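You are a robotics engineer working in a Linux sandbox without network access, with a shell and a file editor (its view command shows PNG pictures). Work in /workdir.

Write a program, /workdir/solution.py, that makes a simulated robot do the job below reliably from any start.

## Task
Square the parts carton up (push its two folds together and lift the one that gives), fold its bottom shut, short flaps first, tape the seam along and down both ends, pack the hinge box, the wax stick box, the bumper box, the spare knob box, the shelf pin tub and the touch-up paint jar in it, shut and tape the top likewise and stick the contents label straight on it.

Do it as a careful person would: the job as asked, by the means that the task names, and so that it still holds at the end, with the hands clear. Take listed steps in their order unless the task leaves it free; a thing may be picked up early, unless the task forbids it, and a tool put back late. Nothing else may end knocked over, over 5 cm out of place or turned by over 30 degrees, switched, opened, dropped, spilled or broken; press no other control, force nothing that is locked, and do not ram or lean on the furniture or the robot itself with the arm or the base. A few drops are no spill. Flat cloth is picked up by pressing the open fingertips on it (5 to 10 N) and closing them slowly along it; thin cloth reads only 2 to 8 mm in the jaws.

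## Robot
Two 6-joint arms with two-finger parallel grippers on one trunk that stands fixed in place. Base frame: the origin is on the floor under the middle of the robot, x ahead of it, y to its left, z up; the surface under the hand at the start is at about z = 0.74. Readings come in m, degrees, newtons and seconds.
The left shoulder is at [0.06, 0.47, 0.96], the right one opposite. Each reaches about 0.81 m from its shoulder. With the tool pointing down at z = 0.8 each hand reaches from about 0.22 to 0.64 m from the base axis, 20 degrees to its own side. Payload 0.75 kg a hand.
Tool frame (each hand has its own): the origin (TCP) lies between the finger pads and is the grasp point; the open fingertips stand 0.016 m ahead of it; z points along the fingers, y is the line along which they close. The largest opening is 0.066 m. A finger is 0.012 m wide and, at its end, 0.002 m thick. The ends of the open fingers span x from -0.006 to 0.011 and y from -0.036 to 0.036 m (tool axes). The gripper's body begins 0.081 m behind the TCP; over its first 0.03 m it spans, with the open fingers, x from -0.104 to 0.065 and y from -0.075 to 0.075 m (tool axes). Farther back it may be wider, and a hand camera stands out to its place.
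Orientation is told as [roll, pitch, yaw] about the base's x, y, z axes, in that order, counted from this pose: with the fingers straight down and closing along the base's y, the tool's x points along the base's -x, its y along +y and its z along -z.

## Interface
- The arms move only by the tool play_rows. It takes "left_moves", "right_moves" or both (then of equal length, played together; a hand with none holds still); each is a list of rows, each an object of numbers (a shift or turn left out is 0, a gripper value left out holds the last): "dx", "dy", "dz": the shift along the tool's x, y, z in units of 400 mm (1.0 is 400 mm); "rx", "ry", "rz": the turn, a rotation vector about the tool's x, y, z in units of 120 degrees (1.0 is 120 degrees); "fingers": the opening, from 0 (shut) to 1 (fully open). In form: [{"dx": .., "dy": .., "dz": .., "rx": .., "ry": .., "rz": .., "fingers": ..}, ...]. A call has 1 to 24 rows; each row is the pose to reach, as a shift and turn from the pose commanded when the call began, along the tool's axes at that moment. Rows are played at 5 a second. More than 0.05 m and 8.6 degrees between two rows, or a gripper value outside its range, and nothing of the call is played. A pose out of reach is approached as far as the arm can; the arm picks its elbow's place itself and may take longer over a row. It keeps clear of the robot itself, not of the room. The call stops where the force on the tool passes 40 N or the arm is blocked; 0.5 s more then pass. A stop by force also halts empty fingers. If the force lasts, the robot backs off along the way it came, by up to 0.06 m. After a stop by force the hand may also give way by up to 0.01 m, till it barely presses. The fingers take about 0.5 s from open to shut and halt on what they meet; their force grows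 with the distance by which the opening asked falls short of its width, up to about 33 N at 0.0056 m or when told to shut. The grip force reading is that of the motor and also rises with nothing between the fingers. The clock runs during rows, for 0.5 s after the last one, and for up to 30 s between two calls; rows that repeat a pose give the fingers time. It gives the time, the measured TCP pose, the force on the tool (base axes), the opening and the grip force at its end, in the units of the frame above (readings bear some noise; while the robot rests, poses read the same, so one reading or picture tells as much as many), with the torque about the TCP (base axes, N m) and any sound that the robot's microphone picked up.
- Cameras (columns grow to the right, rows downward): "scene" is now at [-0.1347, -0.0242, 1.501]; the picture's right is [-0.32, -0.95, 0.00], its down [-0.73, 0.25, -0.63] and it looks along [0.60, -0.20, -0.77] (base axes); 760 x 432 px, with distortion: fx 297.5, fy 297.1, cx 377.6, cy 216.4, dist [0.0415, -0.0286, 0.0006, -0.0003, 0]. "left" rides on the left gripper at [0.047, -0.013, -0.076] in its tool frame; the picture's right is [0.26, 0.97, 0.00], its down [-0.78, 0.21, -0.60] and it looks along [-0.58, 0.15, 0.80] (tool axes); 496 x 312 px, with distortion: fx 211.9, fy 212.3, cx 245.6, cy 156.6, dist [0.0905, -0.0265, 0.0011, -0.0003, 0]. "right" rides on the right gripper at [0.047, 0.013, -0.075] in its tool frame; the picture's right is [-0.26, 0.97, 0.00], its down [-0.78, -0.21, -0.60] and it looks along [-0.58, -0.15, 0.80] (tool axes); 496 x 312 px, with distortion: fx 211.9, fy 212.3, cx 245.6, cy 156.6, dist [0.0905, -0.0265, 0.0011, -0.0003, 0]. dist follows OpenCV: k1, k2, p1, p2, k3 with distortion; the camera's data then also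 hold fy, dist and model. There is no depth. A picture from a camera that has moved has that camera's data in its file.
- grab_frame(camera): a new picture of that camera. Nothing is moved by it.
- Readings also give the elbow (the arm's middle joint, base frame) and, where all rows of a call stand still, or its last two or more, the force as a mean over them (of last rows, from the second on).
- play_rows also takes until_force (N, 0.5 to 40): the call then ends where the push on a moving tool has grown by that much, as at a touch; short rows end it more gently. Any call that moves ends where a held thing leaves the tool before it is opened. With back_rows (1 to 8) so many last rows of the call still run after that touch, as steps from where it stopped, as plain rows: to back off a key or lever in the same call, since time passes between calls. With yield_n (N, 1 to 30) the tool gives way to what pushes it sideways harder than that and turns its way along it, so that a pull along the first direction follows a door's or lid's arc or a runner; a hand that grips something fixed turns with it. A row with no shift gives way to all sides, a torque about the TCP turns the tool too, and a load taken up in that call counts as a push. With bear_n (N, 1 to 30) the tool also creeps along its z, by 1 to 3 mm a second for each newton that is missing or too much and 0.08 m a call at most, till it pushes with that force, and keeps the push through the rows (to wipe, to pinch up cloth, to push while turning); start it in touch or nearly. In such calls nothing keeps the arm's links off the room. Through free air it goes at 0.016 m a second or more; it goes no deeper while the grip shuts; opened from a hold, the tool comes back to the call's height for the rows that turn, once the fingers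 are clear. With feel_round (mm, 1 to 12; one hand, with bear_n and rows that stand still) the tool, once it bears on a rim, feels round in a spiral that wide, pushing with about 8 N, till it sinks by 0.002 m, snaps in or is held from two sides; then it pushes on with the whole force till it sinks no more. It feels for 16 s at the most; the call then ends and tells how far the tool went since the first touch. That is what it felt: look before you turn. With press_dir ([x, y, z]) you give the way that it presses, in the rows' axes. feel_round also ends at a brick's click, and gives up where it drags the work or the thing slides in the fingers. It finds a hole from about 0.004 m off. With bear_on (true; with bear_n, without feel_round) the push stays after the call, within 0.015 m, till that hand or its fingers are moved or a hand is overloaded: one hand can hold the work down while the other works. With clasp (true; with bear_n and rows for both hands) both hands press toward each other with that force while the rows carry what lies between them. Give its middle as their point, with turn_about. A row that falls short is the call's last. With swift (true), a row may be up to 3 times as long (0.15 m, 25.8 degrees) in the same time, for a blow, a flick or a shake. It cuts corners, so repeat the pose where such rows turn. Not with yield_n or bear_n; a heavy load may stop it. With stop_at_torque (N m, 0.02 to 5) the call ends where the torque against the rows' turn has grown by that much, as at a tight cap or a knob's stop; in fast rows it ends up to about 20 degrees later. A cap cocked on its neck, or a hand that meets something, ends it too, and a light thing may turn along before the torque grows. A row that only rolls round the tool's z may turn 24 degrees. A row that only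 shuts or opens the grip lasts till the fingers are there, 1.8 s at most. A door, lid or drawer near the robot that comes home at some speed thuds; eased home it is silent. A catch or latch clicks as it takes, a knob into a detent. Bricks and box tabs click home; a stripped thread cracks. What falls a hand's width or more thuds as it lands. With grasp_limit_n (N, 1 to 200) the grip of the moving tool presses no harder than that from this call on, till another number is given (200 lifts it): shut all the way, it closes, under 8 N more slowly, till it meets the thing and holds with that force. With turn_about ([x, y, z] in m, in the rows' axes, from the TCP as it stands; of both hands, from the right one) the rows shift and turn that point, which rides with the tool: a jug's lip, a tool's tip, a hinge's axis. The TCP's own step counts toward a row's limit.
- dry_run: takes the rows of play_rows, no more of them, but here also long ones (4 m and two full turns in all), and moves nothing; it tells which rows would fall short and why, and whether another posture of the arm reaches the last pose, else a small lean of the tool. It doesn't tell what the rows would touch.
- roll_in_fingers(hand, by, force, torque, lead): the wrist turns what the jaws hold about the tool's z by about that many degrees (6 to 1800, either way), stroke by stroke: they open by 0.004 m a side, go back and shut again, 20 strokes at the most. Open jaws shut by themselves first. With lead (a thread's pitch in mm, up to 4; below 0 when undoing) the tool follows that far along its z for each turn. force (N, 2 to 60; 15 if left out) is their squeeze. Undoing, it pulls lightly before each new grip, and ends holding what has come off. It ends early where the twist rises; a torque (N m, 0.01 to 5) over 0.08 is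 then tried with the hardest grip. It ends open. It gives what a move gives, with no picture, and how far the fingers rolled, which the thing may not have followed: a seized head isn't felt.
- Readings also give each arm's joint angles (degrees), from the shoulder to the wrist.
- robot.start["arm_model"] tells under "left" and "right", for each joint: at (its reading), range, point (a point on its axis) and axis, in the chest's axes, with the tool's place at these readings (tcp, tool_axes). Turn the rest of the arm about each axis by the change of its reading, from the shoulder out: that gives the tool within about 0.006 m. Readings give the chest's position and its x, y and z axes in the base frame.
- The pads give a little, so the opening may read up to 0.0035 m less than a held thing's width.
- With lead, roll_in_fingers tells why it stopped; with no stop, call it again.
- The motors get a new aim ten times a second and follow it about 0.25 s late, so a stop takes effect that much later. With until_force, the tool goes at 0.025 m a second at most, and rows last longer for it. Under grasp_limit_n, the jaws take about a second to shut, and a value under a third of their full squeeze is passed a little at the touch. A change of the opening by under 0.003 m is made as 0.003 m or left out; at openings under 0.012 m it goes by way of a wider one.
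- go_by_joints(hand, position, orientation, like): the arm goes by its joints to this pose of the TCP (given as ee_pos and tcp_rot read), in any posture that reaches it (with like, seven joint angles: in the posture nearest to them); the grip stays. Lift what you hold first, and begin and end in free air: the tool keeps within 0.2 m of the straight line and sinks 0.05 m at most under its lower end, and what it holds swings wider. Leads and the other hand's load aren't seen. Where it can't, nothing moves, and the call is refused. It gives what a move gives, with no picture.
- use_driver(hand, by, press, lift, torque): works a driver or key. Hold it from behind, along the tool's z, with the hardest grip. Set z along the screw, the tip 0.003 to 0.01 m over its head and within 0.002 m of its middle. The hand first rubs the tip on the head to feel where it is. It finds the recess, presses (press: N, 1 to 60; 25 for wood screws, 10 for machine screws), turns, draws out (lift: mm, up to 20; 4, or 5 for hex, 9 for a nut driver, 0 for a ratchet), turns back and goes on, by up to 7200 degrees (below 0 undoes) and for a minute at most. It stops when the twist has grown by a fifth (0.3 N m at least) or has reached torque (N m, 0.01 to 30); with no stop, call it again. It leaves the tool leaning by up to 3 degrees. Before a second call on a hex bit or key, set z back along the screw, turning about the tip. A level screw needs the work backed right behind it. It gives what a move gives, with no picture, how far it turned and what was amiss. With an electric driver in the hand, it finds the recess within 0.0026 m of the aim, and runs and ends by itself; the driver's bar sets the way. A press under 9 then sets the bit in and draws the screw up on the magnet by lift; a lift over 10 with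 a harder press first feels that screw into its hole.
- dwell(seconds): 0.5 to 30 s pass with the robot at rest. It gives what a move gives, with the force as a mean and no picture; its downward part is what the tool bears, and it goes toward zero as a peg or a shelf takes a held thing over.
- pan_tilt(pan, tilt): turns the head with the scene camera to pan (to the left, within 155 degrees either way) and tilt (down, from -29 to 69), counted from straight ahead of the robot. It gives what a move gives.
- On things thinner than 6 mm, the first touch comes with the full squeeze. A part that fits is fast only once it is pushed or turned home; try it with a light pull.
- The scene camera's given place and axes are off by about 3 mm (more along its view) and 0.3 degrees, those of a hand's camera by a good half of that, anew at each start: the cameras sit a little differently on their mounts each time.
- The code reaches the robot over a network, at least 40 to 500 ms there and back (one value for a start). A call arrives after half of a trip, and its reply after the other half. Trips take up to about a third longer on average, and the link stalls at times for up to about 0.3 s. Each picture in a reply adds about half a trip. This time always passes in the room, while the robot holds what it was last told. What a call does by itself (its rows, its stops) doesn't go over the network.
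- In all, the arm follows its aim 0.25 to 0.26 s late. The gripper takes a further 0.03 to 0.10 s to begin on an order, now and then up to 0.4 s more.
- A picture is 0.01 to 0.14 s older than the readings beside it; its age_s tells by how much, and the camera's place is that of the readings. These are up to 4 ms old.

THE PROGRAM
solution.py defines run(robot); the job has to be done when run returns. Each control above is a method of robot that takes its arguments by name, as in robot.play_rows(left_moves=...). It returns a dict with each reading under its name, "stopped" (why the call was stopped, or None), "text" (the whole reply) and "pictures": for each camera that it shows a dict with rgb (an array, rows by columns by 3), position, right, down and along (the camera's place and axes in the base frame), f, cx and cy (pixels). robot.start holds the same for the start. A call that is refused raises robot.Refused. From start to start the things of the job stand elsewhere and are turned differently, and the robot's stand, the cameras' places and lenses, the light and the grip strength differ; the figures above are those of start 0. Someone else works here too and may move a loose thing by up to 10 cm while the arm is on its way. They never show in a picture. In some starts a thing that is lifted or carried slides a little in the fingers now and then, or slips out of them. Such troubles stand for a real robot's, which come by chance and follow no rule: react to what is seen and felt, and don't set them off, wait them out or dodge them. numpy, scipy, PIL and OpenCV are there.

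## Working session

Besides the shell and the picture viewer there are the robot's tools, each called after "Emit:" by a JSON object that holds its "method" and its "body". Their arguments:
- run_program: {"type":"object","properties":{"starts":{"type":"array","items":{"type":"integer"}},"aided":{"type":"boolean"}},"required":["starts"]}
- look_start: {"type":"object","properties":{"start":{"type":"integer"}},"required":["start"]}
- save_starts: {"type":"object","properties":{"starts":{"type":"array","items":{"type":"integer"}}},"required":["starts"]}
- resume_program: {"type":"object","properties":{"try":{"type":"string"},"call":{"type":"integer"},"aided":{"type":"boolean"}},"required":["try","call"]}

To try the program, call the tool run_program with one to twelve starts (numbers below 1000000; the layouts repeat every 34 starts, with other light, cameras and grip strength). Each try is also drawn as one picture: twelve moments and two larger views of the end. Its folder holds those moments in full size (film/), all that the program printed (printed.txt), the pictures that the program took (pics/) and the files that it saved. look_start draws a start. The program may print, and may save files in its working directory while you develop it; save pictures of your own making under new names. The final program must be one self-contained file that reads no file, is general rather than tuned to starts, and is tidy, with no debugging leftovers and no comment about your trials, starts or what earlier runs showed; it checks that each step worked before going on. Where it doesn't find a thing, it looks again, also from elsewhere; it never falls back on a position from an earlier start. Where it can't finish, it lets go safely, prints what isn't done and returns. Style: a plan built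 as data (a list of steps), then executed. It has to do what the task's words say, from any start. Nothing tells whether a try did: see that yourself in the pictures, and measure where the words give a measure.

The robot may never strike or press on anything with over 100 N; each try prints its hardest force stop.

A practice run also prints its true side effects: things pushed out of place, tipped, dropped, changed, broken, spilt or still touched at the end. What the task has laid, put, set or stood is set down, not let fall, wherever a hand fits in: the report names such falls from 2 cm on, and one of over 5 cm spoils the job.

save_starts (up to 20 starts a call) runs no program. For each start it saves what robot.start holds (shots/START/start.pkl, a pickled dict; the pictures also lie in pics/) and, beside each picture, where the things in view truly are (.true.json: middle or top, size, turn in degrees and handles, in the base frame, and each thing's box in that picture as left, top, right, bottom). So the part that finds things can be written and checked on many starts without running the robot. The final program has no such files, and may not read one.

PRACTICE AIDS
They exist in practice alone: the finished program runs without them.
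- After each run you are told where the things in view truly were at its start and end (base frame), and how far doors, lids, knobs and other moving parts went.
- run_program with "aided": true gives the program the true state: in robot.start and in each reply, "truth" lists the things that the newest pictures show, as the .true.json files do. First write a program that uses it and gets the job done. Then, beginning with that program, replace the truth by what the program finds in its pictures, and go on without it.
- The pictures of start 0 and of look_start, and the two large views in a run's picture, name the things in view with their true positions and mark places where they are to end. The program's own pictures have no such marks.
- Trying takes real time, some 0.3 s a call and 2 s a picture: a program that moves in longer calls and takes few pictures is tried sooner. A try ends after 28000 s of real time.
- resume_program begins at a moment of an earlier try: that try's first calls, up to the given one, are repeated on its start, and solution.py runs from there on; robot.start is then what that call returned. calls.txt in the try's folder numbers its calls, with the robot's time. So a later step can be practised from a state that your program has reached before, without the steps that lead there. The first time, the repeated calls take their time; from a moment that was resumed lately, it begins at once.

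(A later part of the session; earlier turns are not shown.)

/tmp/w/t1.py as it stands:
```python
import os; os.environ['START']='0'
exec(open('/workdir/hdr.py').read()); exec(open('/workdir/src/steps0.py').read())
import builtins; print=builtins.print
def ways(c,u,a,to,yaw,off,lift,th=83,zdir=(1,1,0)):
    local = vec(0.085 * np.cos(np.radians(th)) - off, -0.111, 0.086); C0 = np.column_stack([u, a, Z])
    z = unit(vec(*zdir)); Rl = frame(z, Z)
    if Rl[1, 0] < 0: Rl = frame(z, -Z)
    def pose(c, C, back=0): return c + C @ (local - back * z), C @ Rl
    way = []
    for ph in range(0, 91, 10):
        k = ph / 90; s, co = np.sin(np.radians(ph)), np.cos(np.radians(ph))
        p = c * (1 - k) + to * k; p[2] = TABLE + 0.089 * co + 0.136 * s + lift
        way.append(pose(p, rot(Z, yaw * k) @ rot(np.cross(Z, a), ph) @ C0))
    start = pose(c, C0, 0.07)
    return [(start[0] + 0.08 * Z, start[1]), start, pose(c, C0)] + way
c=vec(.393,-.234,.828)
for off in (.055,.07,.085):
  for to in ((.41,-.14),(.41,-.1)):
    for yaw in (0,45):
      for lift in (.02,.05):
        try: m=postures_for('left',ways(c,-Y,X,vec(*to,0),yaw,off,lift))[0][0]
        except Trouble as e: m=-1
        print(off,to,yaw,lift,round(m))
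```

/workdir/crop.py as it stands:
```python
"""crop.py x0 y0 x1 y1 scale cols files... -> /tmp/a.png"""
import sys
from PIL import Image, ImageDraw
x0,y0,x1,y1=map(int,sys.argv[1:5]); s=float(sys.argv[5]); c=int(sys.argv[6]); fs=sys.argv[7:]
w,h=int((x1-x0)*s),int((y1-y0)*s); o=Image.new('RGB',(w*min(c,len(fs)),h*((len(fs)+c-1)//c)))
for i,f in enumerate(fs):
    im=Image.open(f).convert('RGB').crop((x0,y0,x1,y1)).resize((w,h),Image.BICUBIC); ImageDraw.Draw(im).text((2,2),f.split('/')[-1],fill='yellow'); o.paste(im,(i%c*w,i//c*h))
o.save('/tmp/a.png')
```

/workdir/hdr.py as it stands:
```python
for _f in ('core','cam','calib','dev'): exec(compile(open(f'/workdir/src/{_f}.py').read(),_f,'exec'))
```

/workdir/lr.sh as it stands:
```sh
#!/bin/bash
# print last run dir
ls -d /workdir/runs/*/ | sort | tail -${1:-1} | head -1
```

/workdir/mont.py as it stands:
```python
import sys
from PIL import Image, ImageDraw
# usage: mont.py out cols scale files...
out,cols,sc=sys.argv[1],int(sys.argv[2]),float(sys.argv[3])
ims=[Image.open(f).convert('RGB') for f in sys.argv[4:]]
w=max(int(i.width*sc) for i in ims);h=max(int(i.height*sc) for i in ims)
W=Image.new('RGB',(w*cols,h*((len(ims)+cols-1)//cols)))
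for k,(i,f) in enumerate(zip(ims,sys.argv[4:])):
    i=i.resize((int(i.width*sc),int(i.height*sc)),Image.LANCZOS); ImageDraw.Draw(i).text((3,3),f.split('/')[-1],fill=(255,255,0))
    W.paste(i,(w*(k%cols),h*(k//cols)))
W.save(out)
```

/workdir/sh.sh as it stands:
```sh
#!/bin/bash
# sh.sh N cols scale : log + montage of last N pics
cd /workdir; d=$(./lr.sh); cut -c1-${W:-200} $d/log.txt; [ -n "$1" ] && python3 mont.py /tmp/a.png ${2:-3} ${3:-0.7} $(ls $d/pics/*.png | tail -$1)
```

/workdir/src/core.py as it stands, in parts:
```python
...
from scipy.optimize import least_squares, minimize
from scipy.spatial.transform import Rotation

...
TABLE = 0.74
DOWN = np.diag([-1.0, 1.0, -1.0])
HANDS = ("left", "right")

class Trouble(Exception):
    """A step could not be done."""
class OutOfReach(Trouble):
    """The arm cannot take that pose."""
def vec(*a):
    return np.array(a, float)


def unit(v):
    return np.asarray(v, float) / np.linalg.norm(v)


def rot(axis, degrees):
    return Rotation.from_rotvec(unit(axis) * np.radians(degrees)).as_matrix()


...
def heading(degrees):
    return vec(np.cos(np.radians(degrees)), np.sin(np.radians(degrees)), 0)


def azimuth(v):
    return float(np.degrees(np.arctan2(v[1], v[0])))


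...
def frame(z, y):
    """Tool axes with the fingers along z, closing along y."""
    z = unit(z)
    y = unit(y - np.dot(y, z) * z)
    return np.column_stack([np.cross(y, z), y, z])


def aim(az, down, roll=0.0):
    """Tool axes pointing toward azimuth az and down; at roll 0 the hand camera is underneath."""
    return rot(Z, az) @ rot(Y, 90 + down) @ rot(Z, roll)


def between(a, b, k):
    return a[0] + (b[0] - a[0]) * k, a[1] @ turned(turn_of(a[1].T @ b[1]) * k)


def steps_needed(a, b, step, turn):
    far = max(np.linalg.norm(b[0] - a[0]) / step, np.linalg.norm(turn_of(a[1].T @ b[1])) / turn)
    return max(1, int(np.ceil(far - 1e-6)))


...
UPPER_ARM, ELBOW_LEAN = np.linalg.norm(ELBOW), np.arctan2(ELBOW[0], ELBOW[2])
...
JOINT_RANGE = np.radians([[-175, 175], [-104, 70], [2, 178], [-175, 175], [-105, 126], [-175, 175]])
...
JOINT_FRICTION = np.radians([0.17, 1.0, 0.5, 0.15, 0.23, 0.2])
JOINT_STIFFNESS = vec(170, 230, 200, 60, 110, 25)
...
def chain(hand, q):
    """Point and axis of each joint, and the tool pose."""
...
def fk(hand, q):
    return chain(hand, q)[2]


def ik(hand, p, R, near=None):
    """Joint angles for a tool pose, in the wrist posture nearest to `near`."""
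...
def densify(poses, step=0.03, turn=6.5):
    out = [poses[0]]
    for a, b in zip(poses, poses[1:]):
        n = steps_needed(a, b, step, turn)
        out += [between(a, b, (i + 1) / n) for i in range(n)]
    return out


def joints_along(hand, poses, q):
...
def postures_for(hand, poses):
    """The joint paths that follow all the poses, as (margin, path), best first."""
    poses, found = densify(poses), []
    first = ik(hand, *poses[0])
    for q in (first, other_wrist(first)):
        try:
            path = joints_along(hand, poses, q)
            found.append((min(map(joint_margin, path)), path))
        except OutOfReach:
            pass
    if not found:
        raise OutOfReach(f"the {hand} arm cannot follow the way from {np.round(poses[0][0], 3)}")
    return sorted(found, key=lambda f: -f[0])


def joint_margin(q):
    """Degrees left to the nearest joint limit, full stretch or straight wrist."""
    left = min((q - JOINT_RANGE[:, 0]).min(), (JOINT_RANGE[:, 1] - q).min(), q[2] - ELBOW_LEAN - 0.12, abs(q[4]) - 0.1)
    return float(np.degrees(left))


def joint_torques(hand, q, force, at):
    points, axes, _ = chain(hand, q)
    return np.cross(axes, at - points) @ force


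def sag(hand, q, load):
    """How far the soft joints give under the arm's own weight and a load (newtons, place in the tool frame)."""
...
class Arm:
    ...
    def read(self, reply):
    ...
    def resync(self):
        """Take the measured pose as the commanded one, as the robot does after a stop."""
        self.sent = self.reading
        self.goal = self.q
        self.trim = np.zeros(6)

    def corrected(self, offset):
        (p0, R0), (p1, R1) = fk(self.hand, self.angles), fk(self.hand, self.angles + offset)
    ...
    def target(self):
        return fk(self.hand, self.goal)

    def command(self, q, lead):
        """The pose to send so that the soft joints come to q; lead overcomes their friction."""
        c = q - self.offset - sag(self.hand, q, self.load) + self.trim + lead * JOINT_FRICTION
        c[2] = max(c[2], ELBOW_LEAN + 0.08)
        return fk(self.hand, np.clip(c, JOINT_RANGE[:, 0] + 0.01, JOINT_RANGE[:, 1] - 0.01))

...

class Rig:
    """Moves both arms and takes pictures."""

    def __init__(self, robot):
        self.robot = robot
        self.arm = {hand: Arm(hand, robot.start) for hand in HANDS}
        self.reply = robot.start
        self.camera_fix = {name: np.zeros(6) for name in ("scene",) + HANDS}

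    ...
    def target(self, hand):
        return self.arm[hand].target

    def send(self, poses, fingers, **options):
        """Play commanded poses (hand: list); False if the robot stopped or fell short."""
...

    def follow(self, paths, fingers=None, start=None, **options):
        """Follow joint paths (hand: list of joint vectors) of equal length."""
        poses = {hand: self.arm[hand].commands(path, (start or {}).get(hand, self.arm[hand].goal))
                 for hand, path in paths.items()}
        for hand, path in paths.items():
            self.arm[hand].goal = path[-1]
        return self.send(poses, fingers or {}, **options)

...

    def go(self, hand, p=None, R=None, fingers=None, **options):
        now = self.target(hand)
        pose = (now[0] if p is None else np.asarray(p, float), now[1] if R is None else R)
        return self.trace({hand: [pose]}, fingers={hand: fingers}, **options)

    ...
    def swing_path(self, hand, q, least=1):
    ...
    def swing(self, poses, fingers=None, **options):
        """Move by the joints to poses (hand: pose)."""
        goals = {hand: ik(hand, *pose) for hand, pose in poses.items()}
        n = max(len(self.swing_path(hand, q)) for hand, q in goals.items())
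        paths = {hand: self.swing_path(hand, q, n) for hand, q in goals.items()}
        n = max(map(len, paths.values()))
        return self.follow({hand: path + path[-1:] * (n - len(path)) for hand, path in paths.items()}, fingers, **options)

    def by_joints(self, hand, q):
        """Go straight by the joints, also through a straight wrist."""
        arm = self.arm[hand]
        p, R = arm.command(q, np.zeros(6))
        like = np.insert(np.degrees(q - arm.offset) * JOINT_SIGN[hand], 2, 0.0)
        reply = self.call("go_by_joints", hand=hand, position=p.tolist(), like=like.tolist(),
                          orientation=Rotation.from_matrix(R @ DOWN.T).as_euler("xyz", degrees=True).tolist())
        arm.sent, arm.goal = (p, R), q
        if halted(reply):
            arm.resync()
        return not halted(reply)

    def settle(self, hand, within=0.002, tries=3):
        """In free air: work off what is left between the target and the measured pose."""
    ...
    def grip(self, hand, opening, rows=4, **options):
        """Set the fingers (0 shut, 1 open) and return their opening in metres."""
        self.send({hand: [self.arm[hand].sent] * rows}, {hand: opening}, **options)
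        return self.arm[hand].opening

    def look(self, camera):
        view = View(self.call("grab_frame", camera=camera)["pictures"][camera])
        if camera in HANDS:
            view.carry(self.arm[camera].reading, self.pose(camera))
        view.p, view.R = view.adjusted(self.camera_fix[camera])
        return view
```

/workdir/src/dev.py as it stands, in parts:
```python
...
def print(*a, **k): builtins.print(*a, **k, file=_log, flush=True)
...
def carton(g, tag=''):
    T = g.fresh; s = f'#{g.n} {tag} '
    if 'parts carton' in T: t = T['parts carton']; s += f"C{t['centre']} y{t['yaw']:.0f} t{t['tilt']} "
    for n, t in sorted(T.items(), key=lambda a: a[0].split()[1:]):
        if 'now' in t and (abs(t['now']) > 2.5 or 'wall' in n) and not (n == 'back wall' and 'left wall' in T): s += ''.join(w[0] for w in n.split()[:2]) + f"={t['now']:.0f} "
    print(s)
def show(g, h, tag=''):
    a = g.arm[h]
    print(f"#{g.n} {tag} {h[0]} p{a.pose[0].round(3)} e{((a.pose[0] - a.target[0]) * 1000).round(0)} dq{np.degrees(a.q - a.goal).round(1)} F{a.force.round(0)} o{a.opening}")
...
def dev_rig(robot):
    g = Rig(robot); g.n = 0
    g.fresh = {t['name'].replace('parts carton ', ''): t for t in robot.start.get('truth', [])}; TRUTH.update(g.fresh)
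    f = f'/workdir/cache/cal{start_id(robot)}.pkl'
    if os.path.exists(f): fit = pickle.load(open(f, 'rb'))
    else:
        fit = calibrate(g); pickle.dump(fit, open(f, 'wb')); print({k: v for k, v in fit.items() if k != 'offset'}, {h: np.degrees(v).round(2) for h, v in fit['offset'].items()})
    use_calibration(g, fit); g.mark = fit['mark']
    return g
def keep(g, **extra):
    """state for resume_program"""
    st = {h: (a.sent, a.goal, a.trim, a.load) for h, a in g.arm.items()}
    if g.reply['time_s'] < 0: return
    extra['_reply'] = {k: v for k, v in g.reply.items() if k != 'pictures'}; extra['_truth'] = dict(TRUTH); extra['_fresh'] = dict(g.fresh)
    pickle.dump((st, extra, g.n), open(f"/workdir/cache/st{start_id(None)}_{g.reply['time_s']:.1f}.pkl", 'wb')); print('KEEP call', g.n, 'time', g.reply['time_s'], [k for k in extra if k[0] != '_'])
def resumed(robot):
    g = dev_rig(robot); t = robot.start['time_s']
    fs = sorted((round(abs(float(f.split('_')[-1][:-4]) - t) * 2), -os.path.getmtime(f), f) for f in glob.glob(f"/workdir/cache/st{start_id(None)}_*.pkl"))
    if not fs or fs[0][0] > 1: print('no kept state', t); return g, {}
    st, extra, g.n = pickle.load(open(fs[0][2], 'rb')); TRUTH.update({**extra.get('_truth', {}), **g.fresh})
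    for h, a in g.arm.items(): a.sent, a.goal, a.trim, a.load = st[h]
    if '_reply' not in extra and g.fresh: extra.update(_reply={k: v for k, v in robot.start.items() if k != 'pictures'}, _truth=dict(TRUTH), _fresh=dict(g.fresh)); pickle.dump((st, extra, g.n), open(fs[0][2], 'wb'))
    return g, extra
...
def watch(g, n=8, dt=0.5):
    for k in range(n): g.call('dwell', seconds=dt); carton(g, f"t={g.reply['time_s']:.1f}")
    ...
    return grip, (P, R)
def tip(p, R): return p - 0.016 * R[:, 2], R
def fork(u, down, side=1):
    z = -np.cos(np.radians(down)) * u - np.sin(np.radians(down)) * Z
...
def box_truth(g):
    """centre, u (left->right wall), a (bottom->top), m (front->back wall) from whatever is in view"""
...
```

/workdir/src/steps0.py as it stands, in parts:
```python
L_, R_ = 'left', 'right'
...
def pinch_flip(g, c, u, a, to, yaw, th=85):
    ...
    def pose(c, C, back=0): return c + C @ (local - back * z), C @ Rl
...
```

Emit:
{"method": "resume_program", "body": {"try": "033_start0", "call": 153, "aided": true}}

```text
start 0: the program ran to its end; ended at 318 s after 40 calls; force stops 3, the hardest at 46 N; side effects: spares carton left bottom is still touched; spares carton right bottom is still touched; picture: runs/041_start0/film.png
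truly, at the start (base frame, m): hinge box middle [0.308, 0.049, 0.76], turned 97.0 degrees; parts carton inside top [0.425, -0.26, 0.828], turned -90.0 degrees; wax stick box middle [0.345, -0.045, 0.751], turned -89.0 degrees; bumper box middle [0.424, 0.112, 0.75], turned 159.0 degrees; spare knob box middle [0.42, -0.045, 0.76], turned -89.0 degrees; shelf pin tub middle [0.502, 0.003, 0.757], turned 146.0 degrees; touch-up paint jar middle [0.414, 0.019, 0.761], turned -159.0 degrees; contents label middle [0.59, 0.005, 0.815], turned -90.0 degrees; parts carton front bottom flap middle [0.376, -0.26, 0.742], turned to 0.0 degrees (shut 90.0, open 0.0); parts carton left bottom flap middle [0.38, -0.225, 0.749], turned to 0.0 degrees (shut 90.0, open 0.0); parts carton back bottom flap middle [0.376, -0.43, 0.752], turned to 0.0 degrees (shut 90.0, open 0.0); parts carton left wall middle [0.47, -0.225, 0.749], turned to 2.0 degrees (shut 90.0, open 0.0); parts carton back wall middle [0.47, -0.43, 0.752], turned to 178.0 degrees (shut 90.0, open 0.0); parts carton left top flap middle [0.56, -0.225, 0.749], turned to 0.0 degrees (shut 90.0, open 0.0); parts carton front top flap middle [0.564, -0.26, 0.742], turned to 0.0 degrees (shut 90.0, open 0.0); parts carton back top flap middle [0.564, -0.43, 0.752], turned to 0.0 degrees (shut 90.0, open 0.0)
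truly, at the end (base frame, m): parts carton middle [0.343, -0.189, 0.876], turned -40.0 degrees; hinge box middle [0.361, 0.094, 0.76], turned 98.0 degrees; parts carton inside top [0.4, -0.123, 0.921], turned -40.0 degrees; wax stick box middle [0.393, 0.407, 0.751], turned 1.0 degrees; bumper box middle [0.358, 0.311, 0.75], turned -179.0 degrees; spare knob box middle [0.355, 0.499, 0.76], turned 0.0 degrees; shelf pin tub middle [0.456, 0.499, 0.757], turned -165.0 degrees; touch-up paint jar middle [0.446, 0.31, 0.761], turned -106.0 degrees; contents label middle [0.59, 0.005, 0.815], turned -90.0 degrees; parts carton right bottom flap middle [0.469, -0.18, 0.948], turned to 55.7 degrees (shut 90.0, open 0.0); parts carton left bottom flap middle [0.341, -0.075, 0.928], turned to 83.7 degrees (shut 90.0, open 0.0); parts carton left wall middle [0.31, -0.046, 0.876], turned to 87.7 degrees (shut 90.0, open 0.0); parts carton right wall middle [0.495, -0.204, 0.876], turned to 87.7 degrees (shut 90.0, open 0.0); parts carton front bottom flap middle [0.343, -0.189, 0.97], turned to -1.5 degrees (shut 90.0, open 0.0); parts carton back bottom flap middle [0.462, -0.06, 0.97], turned to -1.5 degrees (shut 90.0, open 0.0); parts carton back wall middle [0.461, -0.061, 0.876], turned to 92.3 degrees (shut 90.0, open 0.0)
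truly, parts that move: parts carton front bottom flap turns from 90 (shut) to 0 (open) degrees: 0 at the start, -2.3 to 0.5 on the way, -1.5 at the end; parts carton left bottom flap turns from 90 (shut) to 0 (open) degrees: 0 at the start, -3.7 to 84.6 on the way, 83.7 at the end; parts carton back bottom flap turns from 90 (shut) to 0 (open) degrees: 0 at the start, -1.5 to 0.5 on the way, -1.5 at the end; parts carton left wall turns from 90 (shut) to 0 (open) degrees: 2 at the start, 2 to 92 on the way, 87.7 at the end; parts carton back wall turns from 90 (shut) to 0 (open) degrees: 178 at the start, 88 to 178 on the way, 92.3 at the end; parts carton left top flap turns from 90 (shut) to 0 (open) degrees: 0 at the start, 0 to 0 on the way, 0 at the end; parts carton front top flap turns from 90 (shut) to 0 (open) degrees: 0 at the start, 0 to 0 on the way, 0 at the end; parts carton back top flap turns from 90 (shut) to 0 (open) degrees: 0 at the start, -0.3 to 0 on the way, -0.3 at the end
```

```bash
cd /workdir; ./sh.sh; python3 crop.py 180 20 530 280 1.3 3 $(ls $(./lr.sh)/pics/*scene.png | tail -6)
```

```text
   box c[ 0.406 -0.117  0.878] u[ 0.72 -0.7   0.01] a[ 0.01 -0.01 -1.  ] th81 n8 res2.0
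  prepare right [52] [31. 13. 77.  2. 73. -6.]
#156 dt=2.2 r p[ 0.471 -0.219  1.039] e[-2. -3. -5.] dq[-0.  -0.   0.8 -0.2  0.2  0.1] F[-11.  -8.  -5.] o0.0329
0.0026
#161  C[0.337, -0.169, 0.878] y-44 t90 rw=81 lw=81 
#162  C[0.359, -0.194, 0.878] y-44 t90 lb=-4 rw=92 lw=92 
#165  C[0.356, -0.2, 0.878] y-41 t90 rw=90 bw=90 
#167  C[0.357, -0.201, 0.876] y-41 t90 rw=90 lw=90 
   box c[ 0.414 -0.135  0.876] u[ 0.76 -0.65 -0.  ] a[ 0.  0. -1.] th90 n8 res2.0
  prepare left [19, 10] [-66.   7.  96.  16.  42. 153.]
#171 dt=2.9 l p[0.302 0.023 1.019] e[  3.  -2. -11.] dq[ 0.1  1.6 -0.5  0.4  0.4 -1. ] F[  4. -12.   0.] o0.0
  prepare right [22, 1] [  5.  38.  53.  35. 104.  70.]
#176 dt=2.0 r p[ 0.525 -0.315  1.004] e[-1.  0.  4.] dq[ 0.2 -0.6  0.1 -0.4  0.1 -0.2] F[-21.  -2.  -6.] o0.0
#179 to 15 l p[ 0.321 -0.058  1.004] e[-5.  0.  2.] dq[-0.4 -0.6  0.6 -0.1 -0.2 -0.3] F[-1. -2.  2.] o0.0
#179  r p[ 0.505 -0.219  0.997] e[ 6. -6. -5.] dq[-0.8  0.8 -0.5 -0.3 -0.  -0. ] F[ 3. -2. -2.] o0.0
#179  C[0.352, -0.197, 0.876] y-41 t90 rb=13 lb=13 rw=88 lw=88 
#181 to 30 l p[ 0.335 -0.069  1.002] e[-3.  0.  5.] dq[-0.3 -0.7  0.1 -0.   0.3 -0.3] F[-4.  8. -2.] o0.0
#181  r p[ 0.493 -0.207  0.992] e[ 7. -5. -4.] dq[-0.7  0.9 -0.8 -0.4 -0.1 -0. ] F[ 3. -2.  0.] o0.0
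#181  C[0.353, -0.197, 0.876] y-41 t90 rb=27 lb=26 rw=88 lw=88 
#183 to 60 l p[ 0.354 -0.087  0.982] e[-4. -1.  9.] dq[-0.4 -0.8 -0.3 -0.2  0.5 -0.2] F[-8. 13. -2.] o0.0
#183  r p[ 0.475 -0.19   0.971] e[ 8. -5. -2.] dq[-0.7  0.7 -1.  -0.6 -0.1  0. ] F[ 7. -1.  2.] o0.0
#183  C[0.352, -0.197, 0.876] y-40 t90 rb=56 lb=50 rw=88 lw=88 
   >> 185 ['stopped in row 6 (right hand): the force on the tool passed its limit at 40 N (the readings are from after the stop); the commanded pose is now the me']
#185 to 90 l p[ 0.36  -0.089  0.956] e[ 0. -0. -0.] dq[0. 0. 0. 0. 0. 0.] F[-4.  8. -2.] o0.0
#185  r p[ 0.474 -0.188  0.968] e[ 0.  0. -0.] dq[0. 0. 0. 0. 0. 0.] F[4. 1. 3.] o0.0
#185  C[0.352, -0.196, 0.876] y-40 t90 rb=60 lb=72 lw=88 rw=88 
#187 released C[0.342, -0.19, 0.876] y-41 t90 rb=32 lb=39 rw=87 lw=87 
#188 t=310.9 C[0.342, -0.19, 0.876] y-41 t90 rb=32 lb=39 rw=87 lw=87 
   >> 189 ['stopped in row 9 (right hand): the force on the tool passed its limit at 43 N (the readings are from after the stop); the commanded pose is now the me']
#189 to 115 l p[ 0.362 -0.087  0.953] e[ 0.  0. -0.] dq[0. 0. 0. 0. 0. 0.] F[-3.  5. -3.] o0.0
#189  r p[ 0.469 -0.181  0.967] e[0. 0. 0.] dq[0. 0. 0. 0. 0. 0.] F[-5. -2. -0.] o0.0
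#189  C[0.343, -0.189, 0.876] y-41 t90 rb=59 lb=77 rw=87 lw=87 
   >> 191 ['stopped in row 5 (right hand): the force on the tool passed its limit at 46 N (the readings are from after the stop); the commanded pose is now the me']
#191 released C[0.343, -0.189, 0.876] y-40 t90 rb=56 lb=85 lw=88 rw=88 
#192 t=318.4 C[0.343, -0.189, 0.876] y-40 t90 rb=56 lb=84 lw=88 rw=88 
KEEP call 193 time 318.4 []
```

View /tmp/a.png

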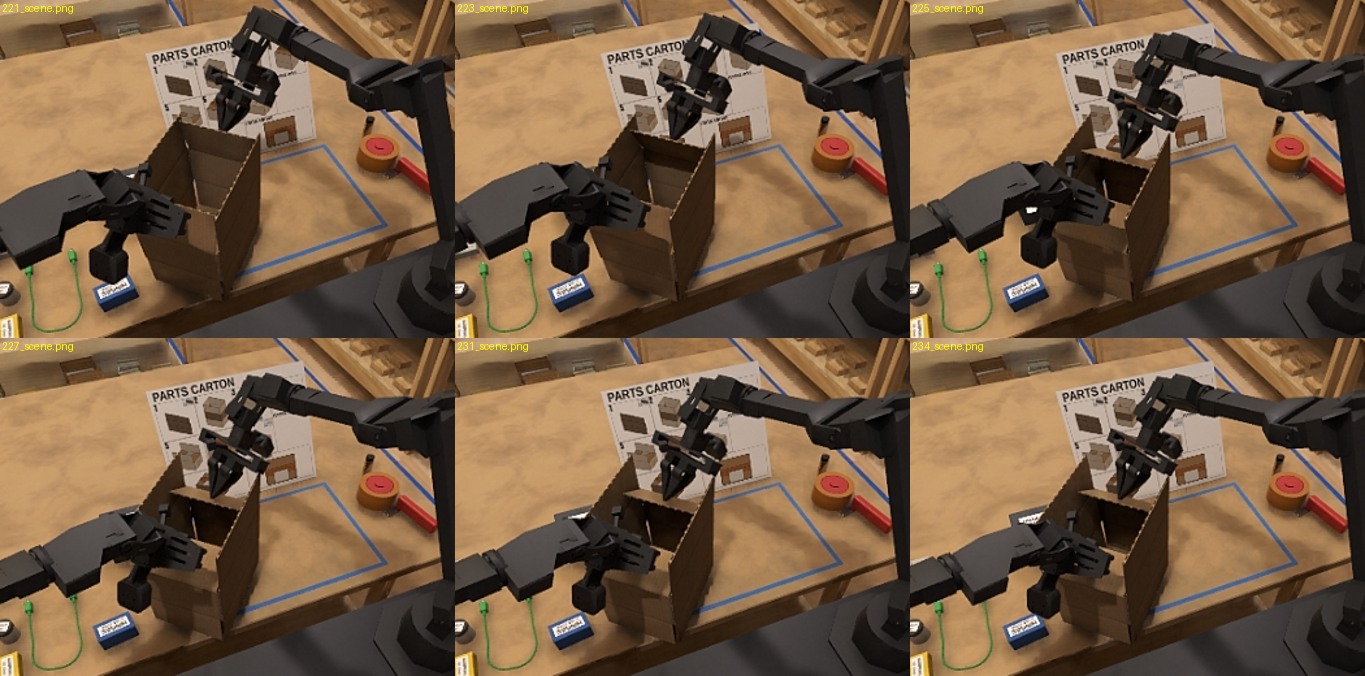

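```bash
cd /workdir
cat > src/world.py <<'E'


# ---------------------------------------------------------------- what the arms must keep clear of

def block(centre, size, R=np.eye(3)):
    return np.asarray(centre, float), R, np.asarray(size, float) / 2


def distances(points, blocks):
    """Distance from each point to the nearest of the blocks."""
    centre, R, half = (np.array(part) for part in zip(*blocks))
    beyond = np.abs(np.einsum("pbi,bij->pbj", points[:, None] - centre, R)) - half
    return (np.linalg.norm(np.maximum(beyond, 0), axis=2) + np.minimum(beyond.max(2), 0)).min(1)


def gripper_balls(hand, opening):
    """The gripper as balls (x, y, z, radius) in the tool frame; the first four are its fingertips."""
    finger = [(0.002, 0.0, 0.011, 0.004), (0.002, 0.0, 0.0, 0.006), (0.001, 0.002, -0.015, 0.008), (0.0, 0.004, -0.032, 0.011),
              (-0.006, 0.008, -0.05, 0.013), (0.006, 0.008, -0.05, 0.013), (-0.012, 0.01, -0.068, 0.014), (0.012, 0.01, -0.068, 0.014)]
    balls = [(x, side * (opening / 2 + y), z, r) for x, y, z, r in finger for side in (1, -1)]
    balls += [(x, y, z, 0.008) for x in (-0.025, 0.0, 0.025) for y in np.linspace(-0.067, 0.067, 8) for z in (-0.089, -0.105)]
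    balls += [(0.047, -0.013 if hand == "left" else 0.013, -0.088, 0.018), (-0.08, 0.0, -0.105, 0.027), (-0.05, 0.0, -0.13, 0.018),
              (0.0, 0.0, -0.135, 0.036), (0.0, 0.0, -0.17, 0.036)]
    return np.array(balls)


def arm_balls(hand, q, opening, held=None):
    """Centres and radii of balls that fill the arm and what it holds (balls in the tool frame)."""
    points, _, (p, R) = chain(hand, q)
    tool = gripper_balls(hand, opening) if held is None else np.vstack([gripper_balls(hand, opening), held])
    fore = points[3] + np.linspace(0, 1, 8)[:, None] * (points[2] - points[3])
    upper = points[2] + np.linspace(0.2, 0.8, 4)[:, None] * (points[1] - points[2])
    return (np.vstack([p + tool[:, :3] @ R.T, fore, upper]),
            np.r_[tool[:, 3], 0.036, 0.036, 0.036, 0.034, 0.034, 0.04, 0.05, 0.055, [0.045] * 4])


def gap_between(a, b):
    return float((cdist(a[0], b[0]) - a[1][:, None] - b[1]).min())


ROBOT_BLOCKS = [block((-0.12, 0, 0.72), (0.6, 1.2, 0.2)), block((-0.17, 0, 1.25), (0.14, 0.14, 0.9)),
                block((0.04, 0.47, 0.85), (0.2, 0.18, 0.1)), block((0.04, -0.47, 0.85), (0.2, 0.18, 0.1))]


def shortest_way(start, goal, free, rng, tries=400):
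    """Joint vectors from start to goal such that free(a, b) holds for each leg."""
    if free(start, goal):
        return [start, goal]
    reached = [[(start, None)], [(goal, None)]]
    for attempt in range(tries):
        mine, theirs = reached[attempt % 2], reached[1 - attempt % 2]
        parent = mine[rng.integers(len(mine)) if rng.random() < 0.6 else 0]
        q = parent[0] + rng.random() * 0.5 * (theirs[0][0] - parent[0]) + rng.normal(0, 1, 6) * [0.25, 0.25, 0.3, 0.4, 0.4, 0.5]
        q[1] -= 0.15
        if joint_margin(q) < 5 or not free(parent[0], q):
            continue
        mine.append((q, parent))
        for other in sorted(theirs, key=lambda node: np.abs(node[0] - q).sum())[:3]:
            if free(q, other[0]):
                halves = []
                for node in (mine[-1], other):
                    halves.append([])
                    while node is not None:
                        halves[-1].append(node[0])
                        node = node[1]
                way = (halves[0][::-1] + halves[1])[::1 if attempt % 2 == 0 else -1]
                k = 0
                while k < len(way) - 2:
                    if free(way[k], way[k + 2]):
                        del way[k + 1]
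                    else:
                        k += 1
                return way
    raise OutOfReach("no free way for the arm")


class Planner(Rig):
    """A rig that knows what stands around it."""

    def __init__(self, robot):
        super().__init__(robot)
        self.things = {"robot": ROBOT_BLOCKS, "bench": [block((0.8, 0, TABLE - 0.05), (1.2, 3.0, 0.1))]}
        self.held = {hand: None for hand in HANDS}
        self.rng = np.random.default_rng(0)

    def balls(self, hand, q=None, opening=None):
        arm = self.arm[hand]
        return arm_balls(hand, arm.goal if q is None else q, arm.opening if opening is None else opening, self.held[hand])

    def blocks(self, skip=()):
        return [b for name, group in self.things.items() if name not in skip for b in group]

    def room(self, hand, q, opening=None, skip=(), tips=True, other=True):
        """The least distance from the arm at q to the things and to the other arm."""
        centres, radii = self.balls(hand, q, opening)
        first = 0 if tips else 8
        least = float((distances(centres[first:], self.blocks(skip)) - radii[first:]).min())
        if other:
            least = min(least, gap_between((centres, radii), self.balls(OTHER[hand])) - 0.005)
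        return least

    def transfer(self, hand, q, fingers=None):
        """Bring the arm to joint angles q through free air."""
        arm = self.arm[hand]
        if fingers is not None and abs(fingers * FULL_OPENING - arm.opening) > 0.003 and fingers * FULL_OPENING < arm.opening:
            self.grip(hand, fingers, 2)
        opening = arm.opening if fingers is None else fingers * FULL_OPENING
        for attempt in range(3):
            start = arm.goal
            ends = [(self.balls(hand, s)[0], min(self.room(hand, s, opening), 0.03) - 0.003) for s in (start, q)]

            def free(a, b):
                n = int(np.abs(self.balls(hand, a)[0] - self.balls(hand, b)[0]).max() / 0.015 + np.abs(a - b).max() / 0.2) + 2
                for k in sorted(range(1, n + 1), key=lambda k: -(k & -k)):
                    s = a + (b - a) * k / n
                    centres = self.balls(hand, s)[0]
                    wanted = min([0.03] + [room + 0.15 * np.abs(centres - end).max() for end, room in ends])
                    if self.room(hand, s, opening) < wanted:
                        return False
                return True

            way = shortest_way(start, q, free, self.rng)
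            if all(self.leg(hand, b, fingers) for b in way[1:]):
                return
        raise Trouble(f"the {hand} arm is blocked on its way")

    def leg(self, hand, q, fingers):
        q0 = self.arm[hand].goal
        if q0[4] * q[4] > 0 and min(abs(q0[4]), abs(q[4])) > 0.25:
            return self.follow({hand: self.swing_path(hand, q)}, {hand: fingers})
        if fingers is not None:
            self.grip(hand, fingers, 2)
        return self.by_joints(hand, q)

    def make_ready(self, hand, poses, fingers=None):
        """Go to the first of the poses, in the wrist posture that can follow them all."""
        now = self.arm[hand].goal
        _, path = max(postures_for(hand, poses), key=lambda f: min(f[0], 12) - np.abs(f[1][0] - now).sum())
        self.transfer(hand, path[0], fingers)
E
sed -i 's/^from scipy.spatial.transform/from scipy.spatial.distance import cdist\nfrom scipy.spatial.transform/; s/^HANDS = ("left", "right")/HANDS = ("left", "right")\nOTHER = {"left": "right", "right": "left"}\nFULL_OPENING = 0.066/' src/core.py
sed -i "s/('core','cam','calib','dev')/('core','world','cam','calib','carton','dev')/" hdr.py; sed -i 's/g = Rig(robot); g.n = 0/g = Planner(robot); g.n = 0/' src/dev.py
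cat > src/carton.py <<'E'


# ---------------------------------------------------------------- the carton

LENGTH, WIDTH, HEIGHT, BOARD = 0.24, 0.17, 0.101, 0.004
LONG_FLAP, SHORT_FLAP = 0.085, 0.082


def tip(p, R):
    """The tool pose that puts the fingertips at p."""
    return p - 0.016 * R[:, 2], R


class Carton:
    """The carton standing upright: the middle of its upper rim, its long direction and its upper flaps' angles."""

    def __init__(self, middle, along, flaps=(0, 0), shear=0.0):
        self.middle, self.along = np.array(middle, float), unit(vec(*along[:2], 0))
        self.across = np.cross(Z, self.along)
        self.short, self.long = flaps
        self.shear = shear

    def at(self, along, across, up=0.0):
        return self.middle + (along + across * np.tan(np.radians(self.shear))) * self.along + across * self.across + up * Z

    def hinge(self, kind, side):
        """Middle of an upper flap's crease, and the way in which that flap folds."""
        if kind == "short":
            return self.at(side * (LENGTH / 2 + 0.001), 0, -BOARD), -side * rot(Z, -self.shear) @ self.along
        return self.at(0, side * (WIDTH / 2 + 0.001)), -side * self.across

    def blocks(self, kinds=("short", "long")):
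        R = np.column_stack([self.along, self.across, Z])
        depth = self.middle[2] - TABLE
        out = []
        for kind, span, reach, angle in (("short", WIDTH, SHORT_FLAP, self.short), ("long", LENGTH, LONG_FLAP, self.long)):
            for side in (1, -1):
                hinge, inward = self.hinge(kind, side)
                edge = np.cross(Z, inward)
                out.append(block(vec(*hinge[:2], (TABLE + hinge[2]) / 2), (BOARD, span, hinge[2] - TABLE), np.column_stack([inward, edge, Z])))
                if kind in kinds:
                    R = rot(edge, angle) @ np.column_stack([inward, edge, Z])
                    out.append(block(hinge + reach / 2 * R[:, 2], (BOARD, span - 0.005, reach), R))
        return out


def on_flap(hinge, inward, angle, radius, off=0.0):
    """The point at radius from a flap's crease, off its outer face, when it is folded by angle."""
    c, s = np.cos(np.radians(angle)), np.sin(np.radians(angle))
    return hinge + radius * (c * Z + s * inward) + off * (s * Z - c * inward)
E
cat > /tmp/w/t2.py <<'E'
import os,time; os.environ['START']='0'
exec(open('/workdir/hdr.py').read())
import builtins; print=builtins.print
def clear(h,poses,K,angles,opening=0,kind='short'):
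    out=[]
    try: m,path=postures_for(h,poses)[0]
    except Trouble: return None
    q=path[0]
    for (p,R),a in zip(poses,angles):
        q=ik(h,p,R,q); setattr(K,kind,max(a,0)); c,r=arm_balls(h,q,opening); out.append((distances(c[8:],K.blocks())-r[8:]).min())
    return round(m),(np.array(out)*1000).round().astype(int)
K=Carton((.39,-.11,.928),heading(-60))
A=[-15,0,30,60,90,110,125,135,145]
for down in (50,55,60,65):
  for roll in (0,180,90):
   for r in (.045,.06):
    H,n=K.hinge('short',1); R=aim(azimuth(n),down,roll)
    print(down,roll,r,clear('right',[tip(on_flap(H,n,a,np.interp(a,[60,110],[.068,r]),.005),R) for a in A],K,A))
E
cd /tmp/w; python3 t2.py
```

```text
50 0 0.045 (33, array([56, 44, 52, 29, 13, 11, 12,  8,  7]))
50 0 0.06 (33, array([56, 44, 52, 29, 11,  9,  2, -6, -6]))
50 180 0.045 (33, array([56, 44, 52, 29, 13, 11, 12,  8,  7]))
50 180 0.06 (33, array([56, 44, 52, 29, 11,  9,  2, -6, -6]))
50 90 0.045 (33, array([55, 44, 51, 22,  2, 10, 11,  7,  7]))
50 90 0.06 (33, array([55, 44, 51, 22, -7, -3,  1, -7, -5]))
55 0 0.045 (34, array([54, 43, 50, 31, 12,  9,  9, 10,  7]))
55 0 0.06 (34, array([54, 43, 50, 31,  9,  9,  7, -3, -8]))
55 180 0.045 (34, array([54, 43, 50, 31, 12,  9,  9, 10,  7]))
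55 180 0.06 (34, array([54, 43, 50, 31,  9,  9,  7, -3, -8]))
55 90 0.045 (34, array([53, 43, 50, 24, -3,  2,  6,  9,  7]))
55 90 0.06 (34, array([ 53,  43,  50,  24,  -9, -12,  -6,  -4,  -8]))
60 0 0.045 (35, array([51, 42, 49, 31, 10,  9,  9,  9,  8]))
60 0 0.06 (35, array([51, 42, 49, 31, 10,  9,  9,  2, -6]))
60 180 0.045 (35, array([51, 42, 49, 31, 10,  9,  9,  9,  8]))
60 180 0.06 (35, array([51, 42, 49, 31, 10,  9,  9,  2, -6]))
60 90 0.045 (35, array([51, 42, 49, 28, -4, -6, -2,  2,  7]))
60 90 0.06 (35, array([ 51,  42,  49,  28,  -6, -20, -14,  -9,  -7]))
65 0 0.045 (36, array([49, 42, 48, 32, 12,  9,  9,  9,  9]))
65 0 0.06 (36, array([49, 42, 48, 32, 11,  9,  9,  7, -3]))
65 180 0.045 (36, array([49, 42, 48, 32, 12,  9,  9,  9,  9]))
65 180 0.06 (36, array([49, 42, 48, 32, 11,  9,  9,  7, -3]))
65 90 0.045 (36, array([ 48,  42,  48,  32,  -1, -12, -12,  -7,  -2]))
65 90 0.06 (36, array([ 48,  42,  48,  32,  -1, -21, -22, -17, -10]))
```

```bash
cd /workdir; python3 - <<'E'
s=open('src/core.py').read()
s=s.replace('''        self.goal = self.q
        self.trim = np.zeros(6)
''','''        self.goal = self.q
        self.trim = np.zeros(6)
        self.push = np.zeros(3)
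''')
a=s.index('    def command(self, q, lead):'); b=s.index('class Rig:')
s=s[:a]+'''    def command(self, q, lead, push):
        """The pose to send so that the soft joints come to q while the tool pushes; lead overcomes their friction."""
        c = q - self.offset - sag(self.hand, q, self.load) + self.trim + lead * JOINT_FRICTION
        c += joint_torques(self.hand, q, push, fk(self.hand, q)[0]) / JOINT_STIFFNESS
        c[2] = max(c[2], ELBOW_LEAN + 0.08)
        return fk(self.hand, np.clip(c, JOINT_RANGE[:, 0] + 0.01, JOINT_RANGE[:, 1] - 0.01))

    def commands(self, path, start, pushes):
        lead, out = np.zeros(6), []
        for before, q, push in zip([start] + path, path, pushes):
            lead = np.clip(lead + (q - before) / np.radians(0.12), -1, 1)
            out.append(self.command(q, lead, push))
        return out + [out[-1], self.command(path[-1], np.zeros(6), pushes[-1])]


'''+s[b:]
a=s.index('    def follow(self'); b=s.index('    def go(self')
s=s[:a]+'''    def follow(self, paths, fingers=None, start=None, pushes=None, **options):
        """Follow joint paths (hand: list of joint vectors) of equal length."""
        poses = {}
        for hand, path in paths.items():
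            arm = self.arm[hand]
            push = pushes[hand] if pushes else [np.zeros(3)] * len(path)
            poses[hand] = arm.commands(path, (start or {}).get(hand, arm.goal), push)
            arm.goal, arm.push = path[-1], push[-1]
        return self.send(poses, fingers or {}, **options)

    def trace(self, ways, step=0.03, turn=6.5, fingers=None, **options):
        """Move straight through waypoints, both hands in step. A waypoint is a pose, with or without a force to exert."""
        dense, pushes = {hand: [] for hand in ways}, {hand: [] for hand in ways}
        last = {hand: (*self.target(hand), self.arm[hand].push) for hand in ways}
        for k in range(len(next(iter(ways.values())))):
            new = {hand: (*ways[hand][k], np.zeros(3))[:3] for hand in ways}
            n = max(max(steps_needed(last[hand], new[hand], step, turn), int(np.linalg.norm(new[hand][2] - last[hand][2]) / 5))
                    for hand in ways)
            for hand in ways:
                dense[hand] += [between(last[hand], new[hand], (i + 1) / n) for i in range(n)]
                pushes[hand] += list(np.linspace(last[hand][2], new[hand][2], n + 1)[1:])
            last = new
        paths = {hand: joints_along(hand, dense[hand], self.arm[hand].goal) for hand in ways}
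        return self.follow(paths, fingers, pushes=pushes, **options)

'''+s[b:]
s=s.replace("p, R = arm.command(q, np.zeros(6))","p, R = arm.command(q, np.zeros(6), np.zeros(3))")
s=s.replace("poses, found = densify(poses), []","poses, found = densify([pose[:2] for pose in poses]), []")
open('src/core.py','w').write(s)
s=open('src/dev.py').read()
s=s.replace("st = {h: (a.sent, a.goal, a.trim, a.load) for h, a in g.arm.items()}","st = {h: (a.sent, a.goal, a.trim, a.load) for h, a in g.arm.items()}; extra['_push'] = {h: a.push for h, a in g.arm.items()}; extra['_world'] = (g.things, g.held)")
s=s.replace("    if '_reply' not in extra and","    for h, f in extra.get('_push', {}).items(): g.arm[h].push = f\n    if '_world' in extra: g.things, g.held = extra['_world']\n    if '_reply' not in extra and")
s=s.replace("def tip(p, R): return p - 0.016 * R[:, 2], R\n","")
s+='''def true_carton(g, flaps=(0, 0), rim=0.051):
    g.look('scene'); c, u, a, m = box_truth(g); T = g.fresh
    th = next((T[n]['now'] if n != 'back wall' else 180 - T[n]['now'] for n in ('left wall', 'right wall', 'back wall') if n in T), 90)
    K = Carton(c + rim * Z, u, flaps, (90 - th) * np.sign(np.cross(Z, u) @ m)); g.things['carton'] = K.blocks(); return K
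'''
open('src/dev.py','w').write(s)
E
cat > src/steps1.py <<'E'
def flap_way(K, kind, side, R, angles, radius, moment, shift=0.0):
    hinge, inward = K.hinge(kind, side); way = []
    hinge = hinge + shift * (K.along if kind == 'long' else K.across)
    for a in angles:
        r = radius(a); p = on_flap(hinge, inward, a, r, 0.006)
        way.append((*tip(p, R), (on_flap(hinge, inward, a, r, -0.994) - p) * moment(a) / r))
    return way
def square_by_pinch(g, K):
    hinge, inward = K.hinge('short', 1); w0 = np.cross(inward, Z); corner = hinge + 0.085 * w0
    def pinch(shear, back=0):
        w = rot(Z, -shear) @ K.across; z = unit(-Z + 0.3 * w); R = frame(z, np.cross(Z, w))
        if R[:, 0] @ w > 0: R = frame(z, -np.cross(Z, w))
        return corner - 0.095 * w + 0.07 * Z - back * z, R
    g.make_ready(R_, [pinch(K.shear, 0.05), pinch(K.shear), pinch(-4)], 0.5)
    g.settle(R_); g.go(R_, *pinch(K.shear), step=0.015); g.settle(R_); print(g.grip(R_, 0)); carton(g)
    g.go(R_, *pinch(-4), step=0.01); carton(g)
    g.grip(L_, 0.5); p, R = g.target(L_); g.go(L_, p - 0.04 * R[:, 2] + 0.04 * Z); carton(g)
    g.grip(R_, 0.6); g.go(R_, *pinch(-4, 0.05)); carton(g)
E
cat hdr.py - > solution.py <<'E'
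exec(open('/workdir/src/steps0.py').read()); exec(open('/workdir/src/steps1.py').read())
def run(robot):
    g,_=resumed(robot)
    g.swing({R_:REST[R_]})
    g.look('scene'); c,u,a,m=box_truth(g); u[2]=a[2]=0
    pinch_flip(g,c,unit(u),unit(a),vec(0.39,-0.105,0),30,83)
    K=true_carton(g)
    if g.reply['time_s']<0: K=Carton((.385,-.105,.928),heading(-60),shear=9); g.things['carton']=K.blocks()
    square_by_pinch(g,K)
    K=true_carton(g)
    if g.reply['time_s']<0: K=Carton((.39,-.115,.928),heading(-60)); g.things['carton']=K.blocks()
    keep(g)
    R={h:aim(azimuth(K.hinge('short',s)[1]),60,0) for h,s in ((L_,-1),(R_,1))}
    def way(a,b,M=1): return {h:flap_way(K,'short',s,R[h],np.linspace(a,b,int(abs(a-b)/12)+2),lambda a:np.interp(a,[60,110],[.068,.05]),lambda a:M*np.interp(a,[-3,15,60],[0,.3,.4])) for h,s in ((L_,-1),(R_,1))}
    w=way(-18,140)
    for h in HANDS: g.make_ready(h,w[h],0); g.settle(h)
    at=-18
    for top,back in ((45,45),(90,35),(120,55),(135,65),(148,70)):
        g.trace(way(at,top),step=0.015); show(g,L_,f'to {top}'); show(g,R_); carton(g); g.look('scene')
        if g.fresh.get('left wall',{'now':90})['now']<75 and g.reply['time_s']>0: return
        if back!=top: g.trace(way(top,back,0),step=0.015); carton(g,'released'); watch(g,1,3)
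        at=back
    g.look('scene'); keep(g)
E
ls cache; sed -i 's/^from\( .*\)cdist$/from\1cdist/' src/core.py
```

```text
cal0.pkl
st0_-1.0.pkl
st0_152.6.pkl
st0_177.2.pkl
st0_177.6.pkl
st0_194.4.pkl
st0_194.9.pkl
st0_196.1.pkl
st0_196.3.pkl
st0_223.3.pkl
st0_224.5.pkl
st0_230.5.pkl
st0_235.4.pkl
st0_240.7.pkl
st0_244.3.pkl
st0_257.7.pkl
st0_262.6.pkl
st0_263.2.pkl
st0_270.4.pkl
st0_290.4.pkl
st0_318.4.pkl
st0_337.7.pkl
```

```bash
cd /tmp/w; sed -i '/^for off in/,$d' t1.py; echo "print(postures_for('left',ways(c,-Y,X,vec(.39,-.105,0),30,.07,.04))[0][0])" >> t1.py; python3 t1.py; cd /workdir; cp solution.py /tmp/w/sol.py; sed -i '/pinch_flip(g/d' solution.py; time python3 mock.py 0 262.6 2>&1 | tail -3; cp /tmp/w/sol.py solution.py
```

```text
18.08736441996942
mock ok
real	0m2.062s
user	0m2.151s
sys	0m0.100s
```

Emit:
{"method": "resume_program", "body": {"try": "025_start0", "call": 131, "aided": true}}

```text
start 0: the program ran to its end; ended at 349 s after 67 calls; force stops 0; side effects: none; picture: runs/042_start0/film.png
truly, at the start (base frame, m): hinge box middle [0.308, 0.049, 0.76], turned 97.0 degrees; parts carton inside top [0.425, -0.26, 0.828], turned -90.0 degrees; wax stick box middle [0.345, -0.045, 0.751], turned -89.0 degrees; bumper box middle [0.424, 0.112, 0.75], turned 159.0 degrees; spare knob box middle [0.42, -0.045, 0.76], turned -89.0 degrees; shelf pin tub middle [0.502, 0.003, 0.757], turned 146.0 degrees; touch-up paint jar middle [0.414, 0.019, 0.761], turned -159.0 degrees; contents label middle [0.59, 0.005, 0.815], turned -90.0 degrees; parts carton front bottom flap middle [0.376, -0.26, 0.742], turned to 0.0 degrees (shut 90.0, open 0.0); parts carton left bottom flap middle [0.38, -0.225, 0.749],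 turned to 0.0 degrees (shut 90.0, open 0.0); parts carton back bottom flap middle [0.376, -0.43, 0.752], turned to 0.0 degrees (shut 90.0, open 0.0); parts carton left wall middle [0.47, -0.225, 0.749], turned to 2.0 degrees (shut 90.0, open 0.0); parts carton back wall middle [0.47, -0.43, 0.752], turned to 178.0 degrees (shut 90.0, open 0.0); parts carton left top flap middle [0.56, -0.225, 0.749], turned to 0.0 degrees (shut 90.0, open 0.0); parts carton front top flap middle [0.564, -0.26, 0.742], turned to 0.0 degrees (shut 90.0, open 0.0); parts carton back top flap middle [0.564, -0.43, 0.752], turned to 0.0 degrees (shut 90.0, open 0.0)
truly, at the end (base frame, m): parts carton middle [0.316, -0.163, 0.876], turned -55.0 degrees; hinge box middle [0.361, 0.094, 0.76], turned 98.0 degrees; parts carton inside top [0.387, -0.113, 0.921], turned -55.0 degrees; wax stick box middle [0.393, 0.407, 0.751], turned 1.0 degrees; bumper box middle [0.358, 0.311, 0.75], turned -179.0 degrees; spare knob box middle [0.355, 0.499, 0.76], turned 0.0 degrees; shelf pin tub middle [0.456, 0.499, 0.757], turned -165.0 degrees; touch-up paint jar middle [0.446, 0.31, 0.761], turned -106.0 degrees; parts carton right bottom flap middle [0.432, -0.178, 0.93], turned to 80.9 degrees (shut 90.0, open 0.0); parts carton left bottom flap middle [0.342, -0.048, 0.93], turned to 80.6 degrees (shut 90.0, open 0.0); parts carton right wall middle [0.456, -0.213, 0.876], turned to 90.0 degrees (shut 90.0, open 0.0); parts carton left wall middle [0.318, -0.013, 0.876], turned to 90.0 degrees (shut 90.0, open 0.0); parts carton front bottom flap middle [0.316, -0.162, 0.97], turned to 0.5 degrees (shut 90.0, open 0.0); parts carton back bottom flap middle [0.458, -0.064, 0.97], turned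 to 0.8 degrees (shut 90.0, open 0.0); parts carton back wall middle [0.458, -0.064, 0.876], turned to 90.0 degrees (shut 90.0, open 0.0); parts carton right top flap middle [0.456, -0.213, 0.787], turned to -0.0 degrees (shut 90.0, open 0.0)
truly, parts that move: parts carton front bottom flap turns from 90 (shut) to 0 (open) degrees: 0 at the start, 0 to 0.5 on the way, 0.5 at the end; parts carton left bottom flap turns from 90 (shut) to 0 (open) degrees: 0 at the start, -3.8 to 140.5 on the way, 80.6 at the end; parts carton back bottom flap turns from 90 (shut) to 0 (open) degrees: 0 at the start, -2.4 to 1.7 on the way, 0.8 at the end; parts carton left wall turns from 90 (shut) to 0 (open) degrees: 2 at the start, 2 to 92.3 on the way, 90 at the end; parts carton back wall turns from 90 (shut) to 0 (open) degrees: 178 at the start, 87.7 to 178 on the way, 90 at the end; parts carton left top flap turns from 90 (shut) to 0 (open) degrees: 0 at the start, 0 to 0 on the way, -0 at the end; parts carton front top flap turns from 90 (shut) to 0 (open) degrees: 0 at the start, 0 to 0 on the way, 0 at the end; parts carton back top flap turns from 90 (shut) to 0 (open) degrees: 0 at the start, 0 to 0 on the way, -0 at the end
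```

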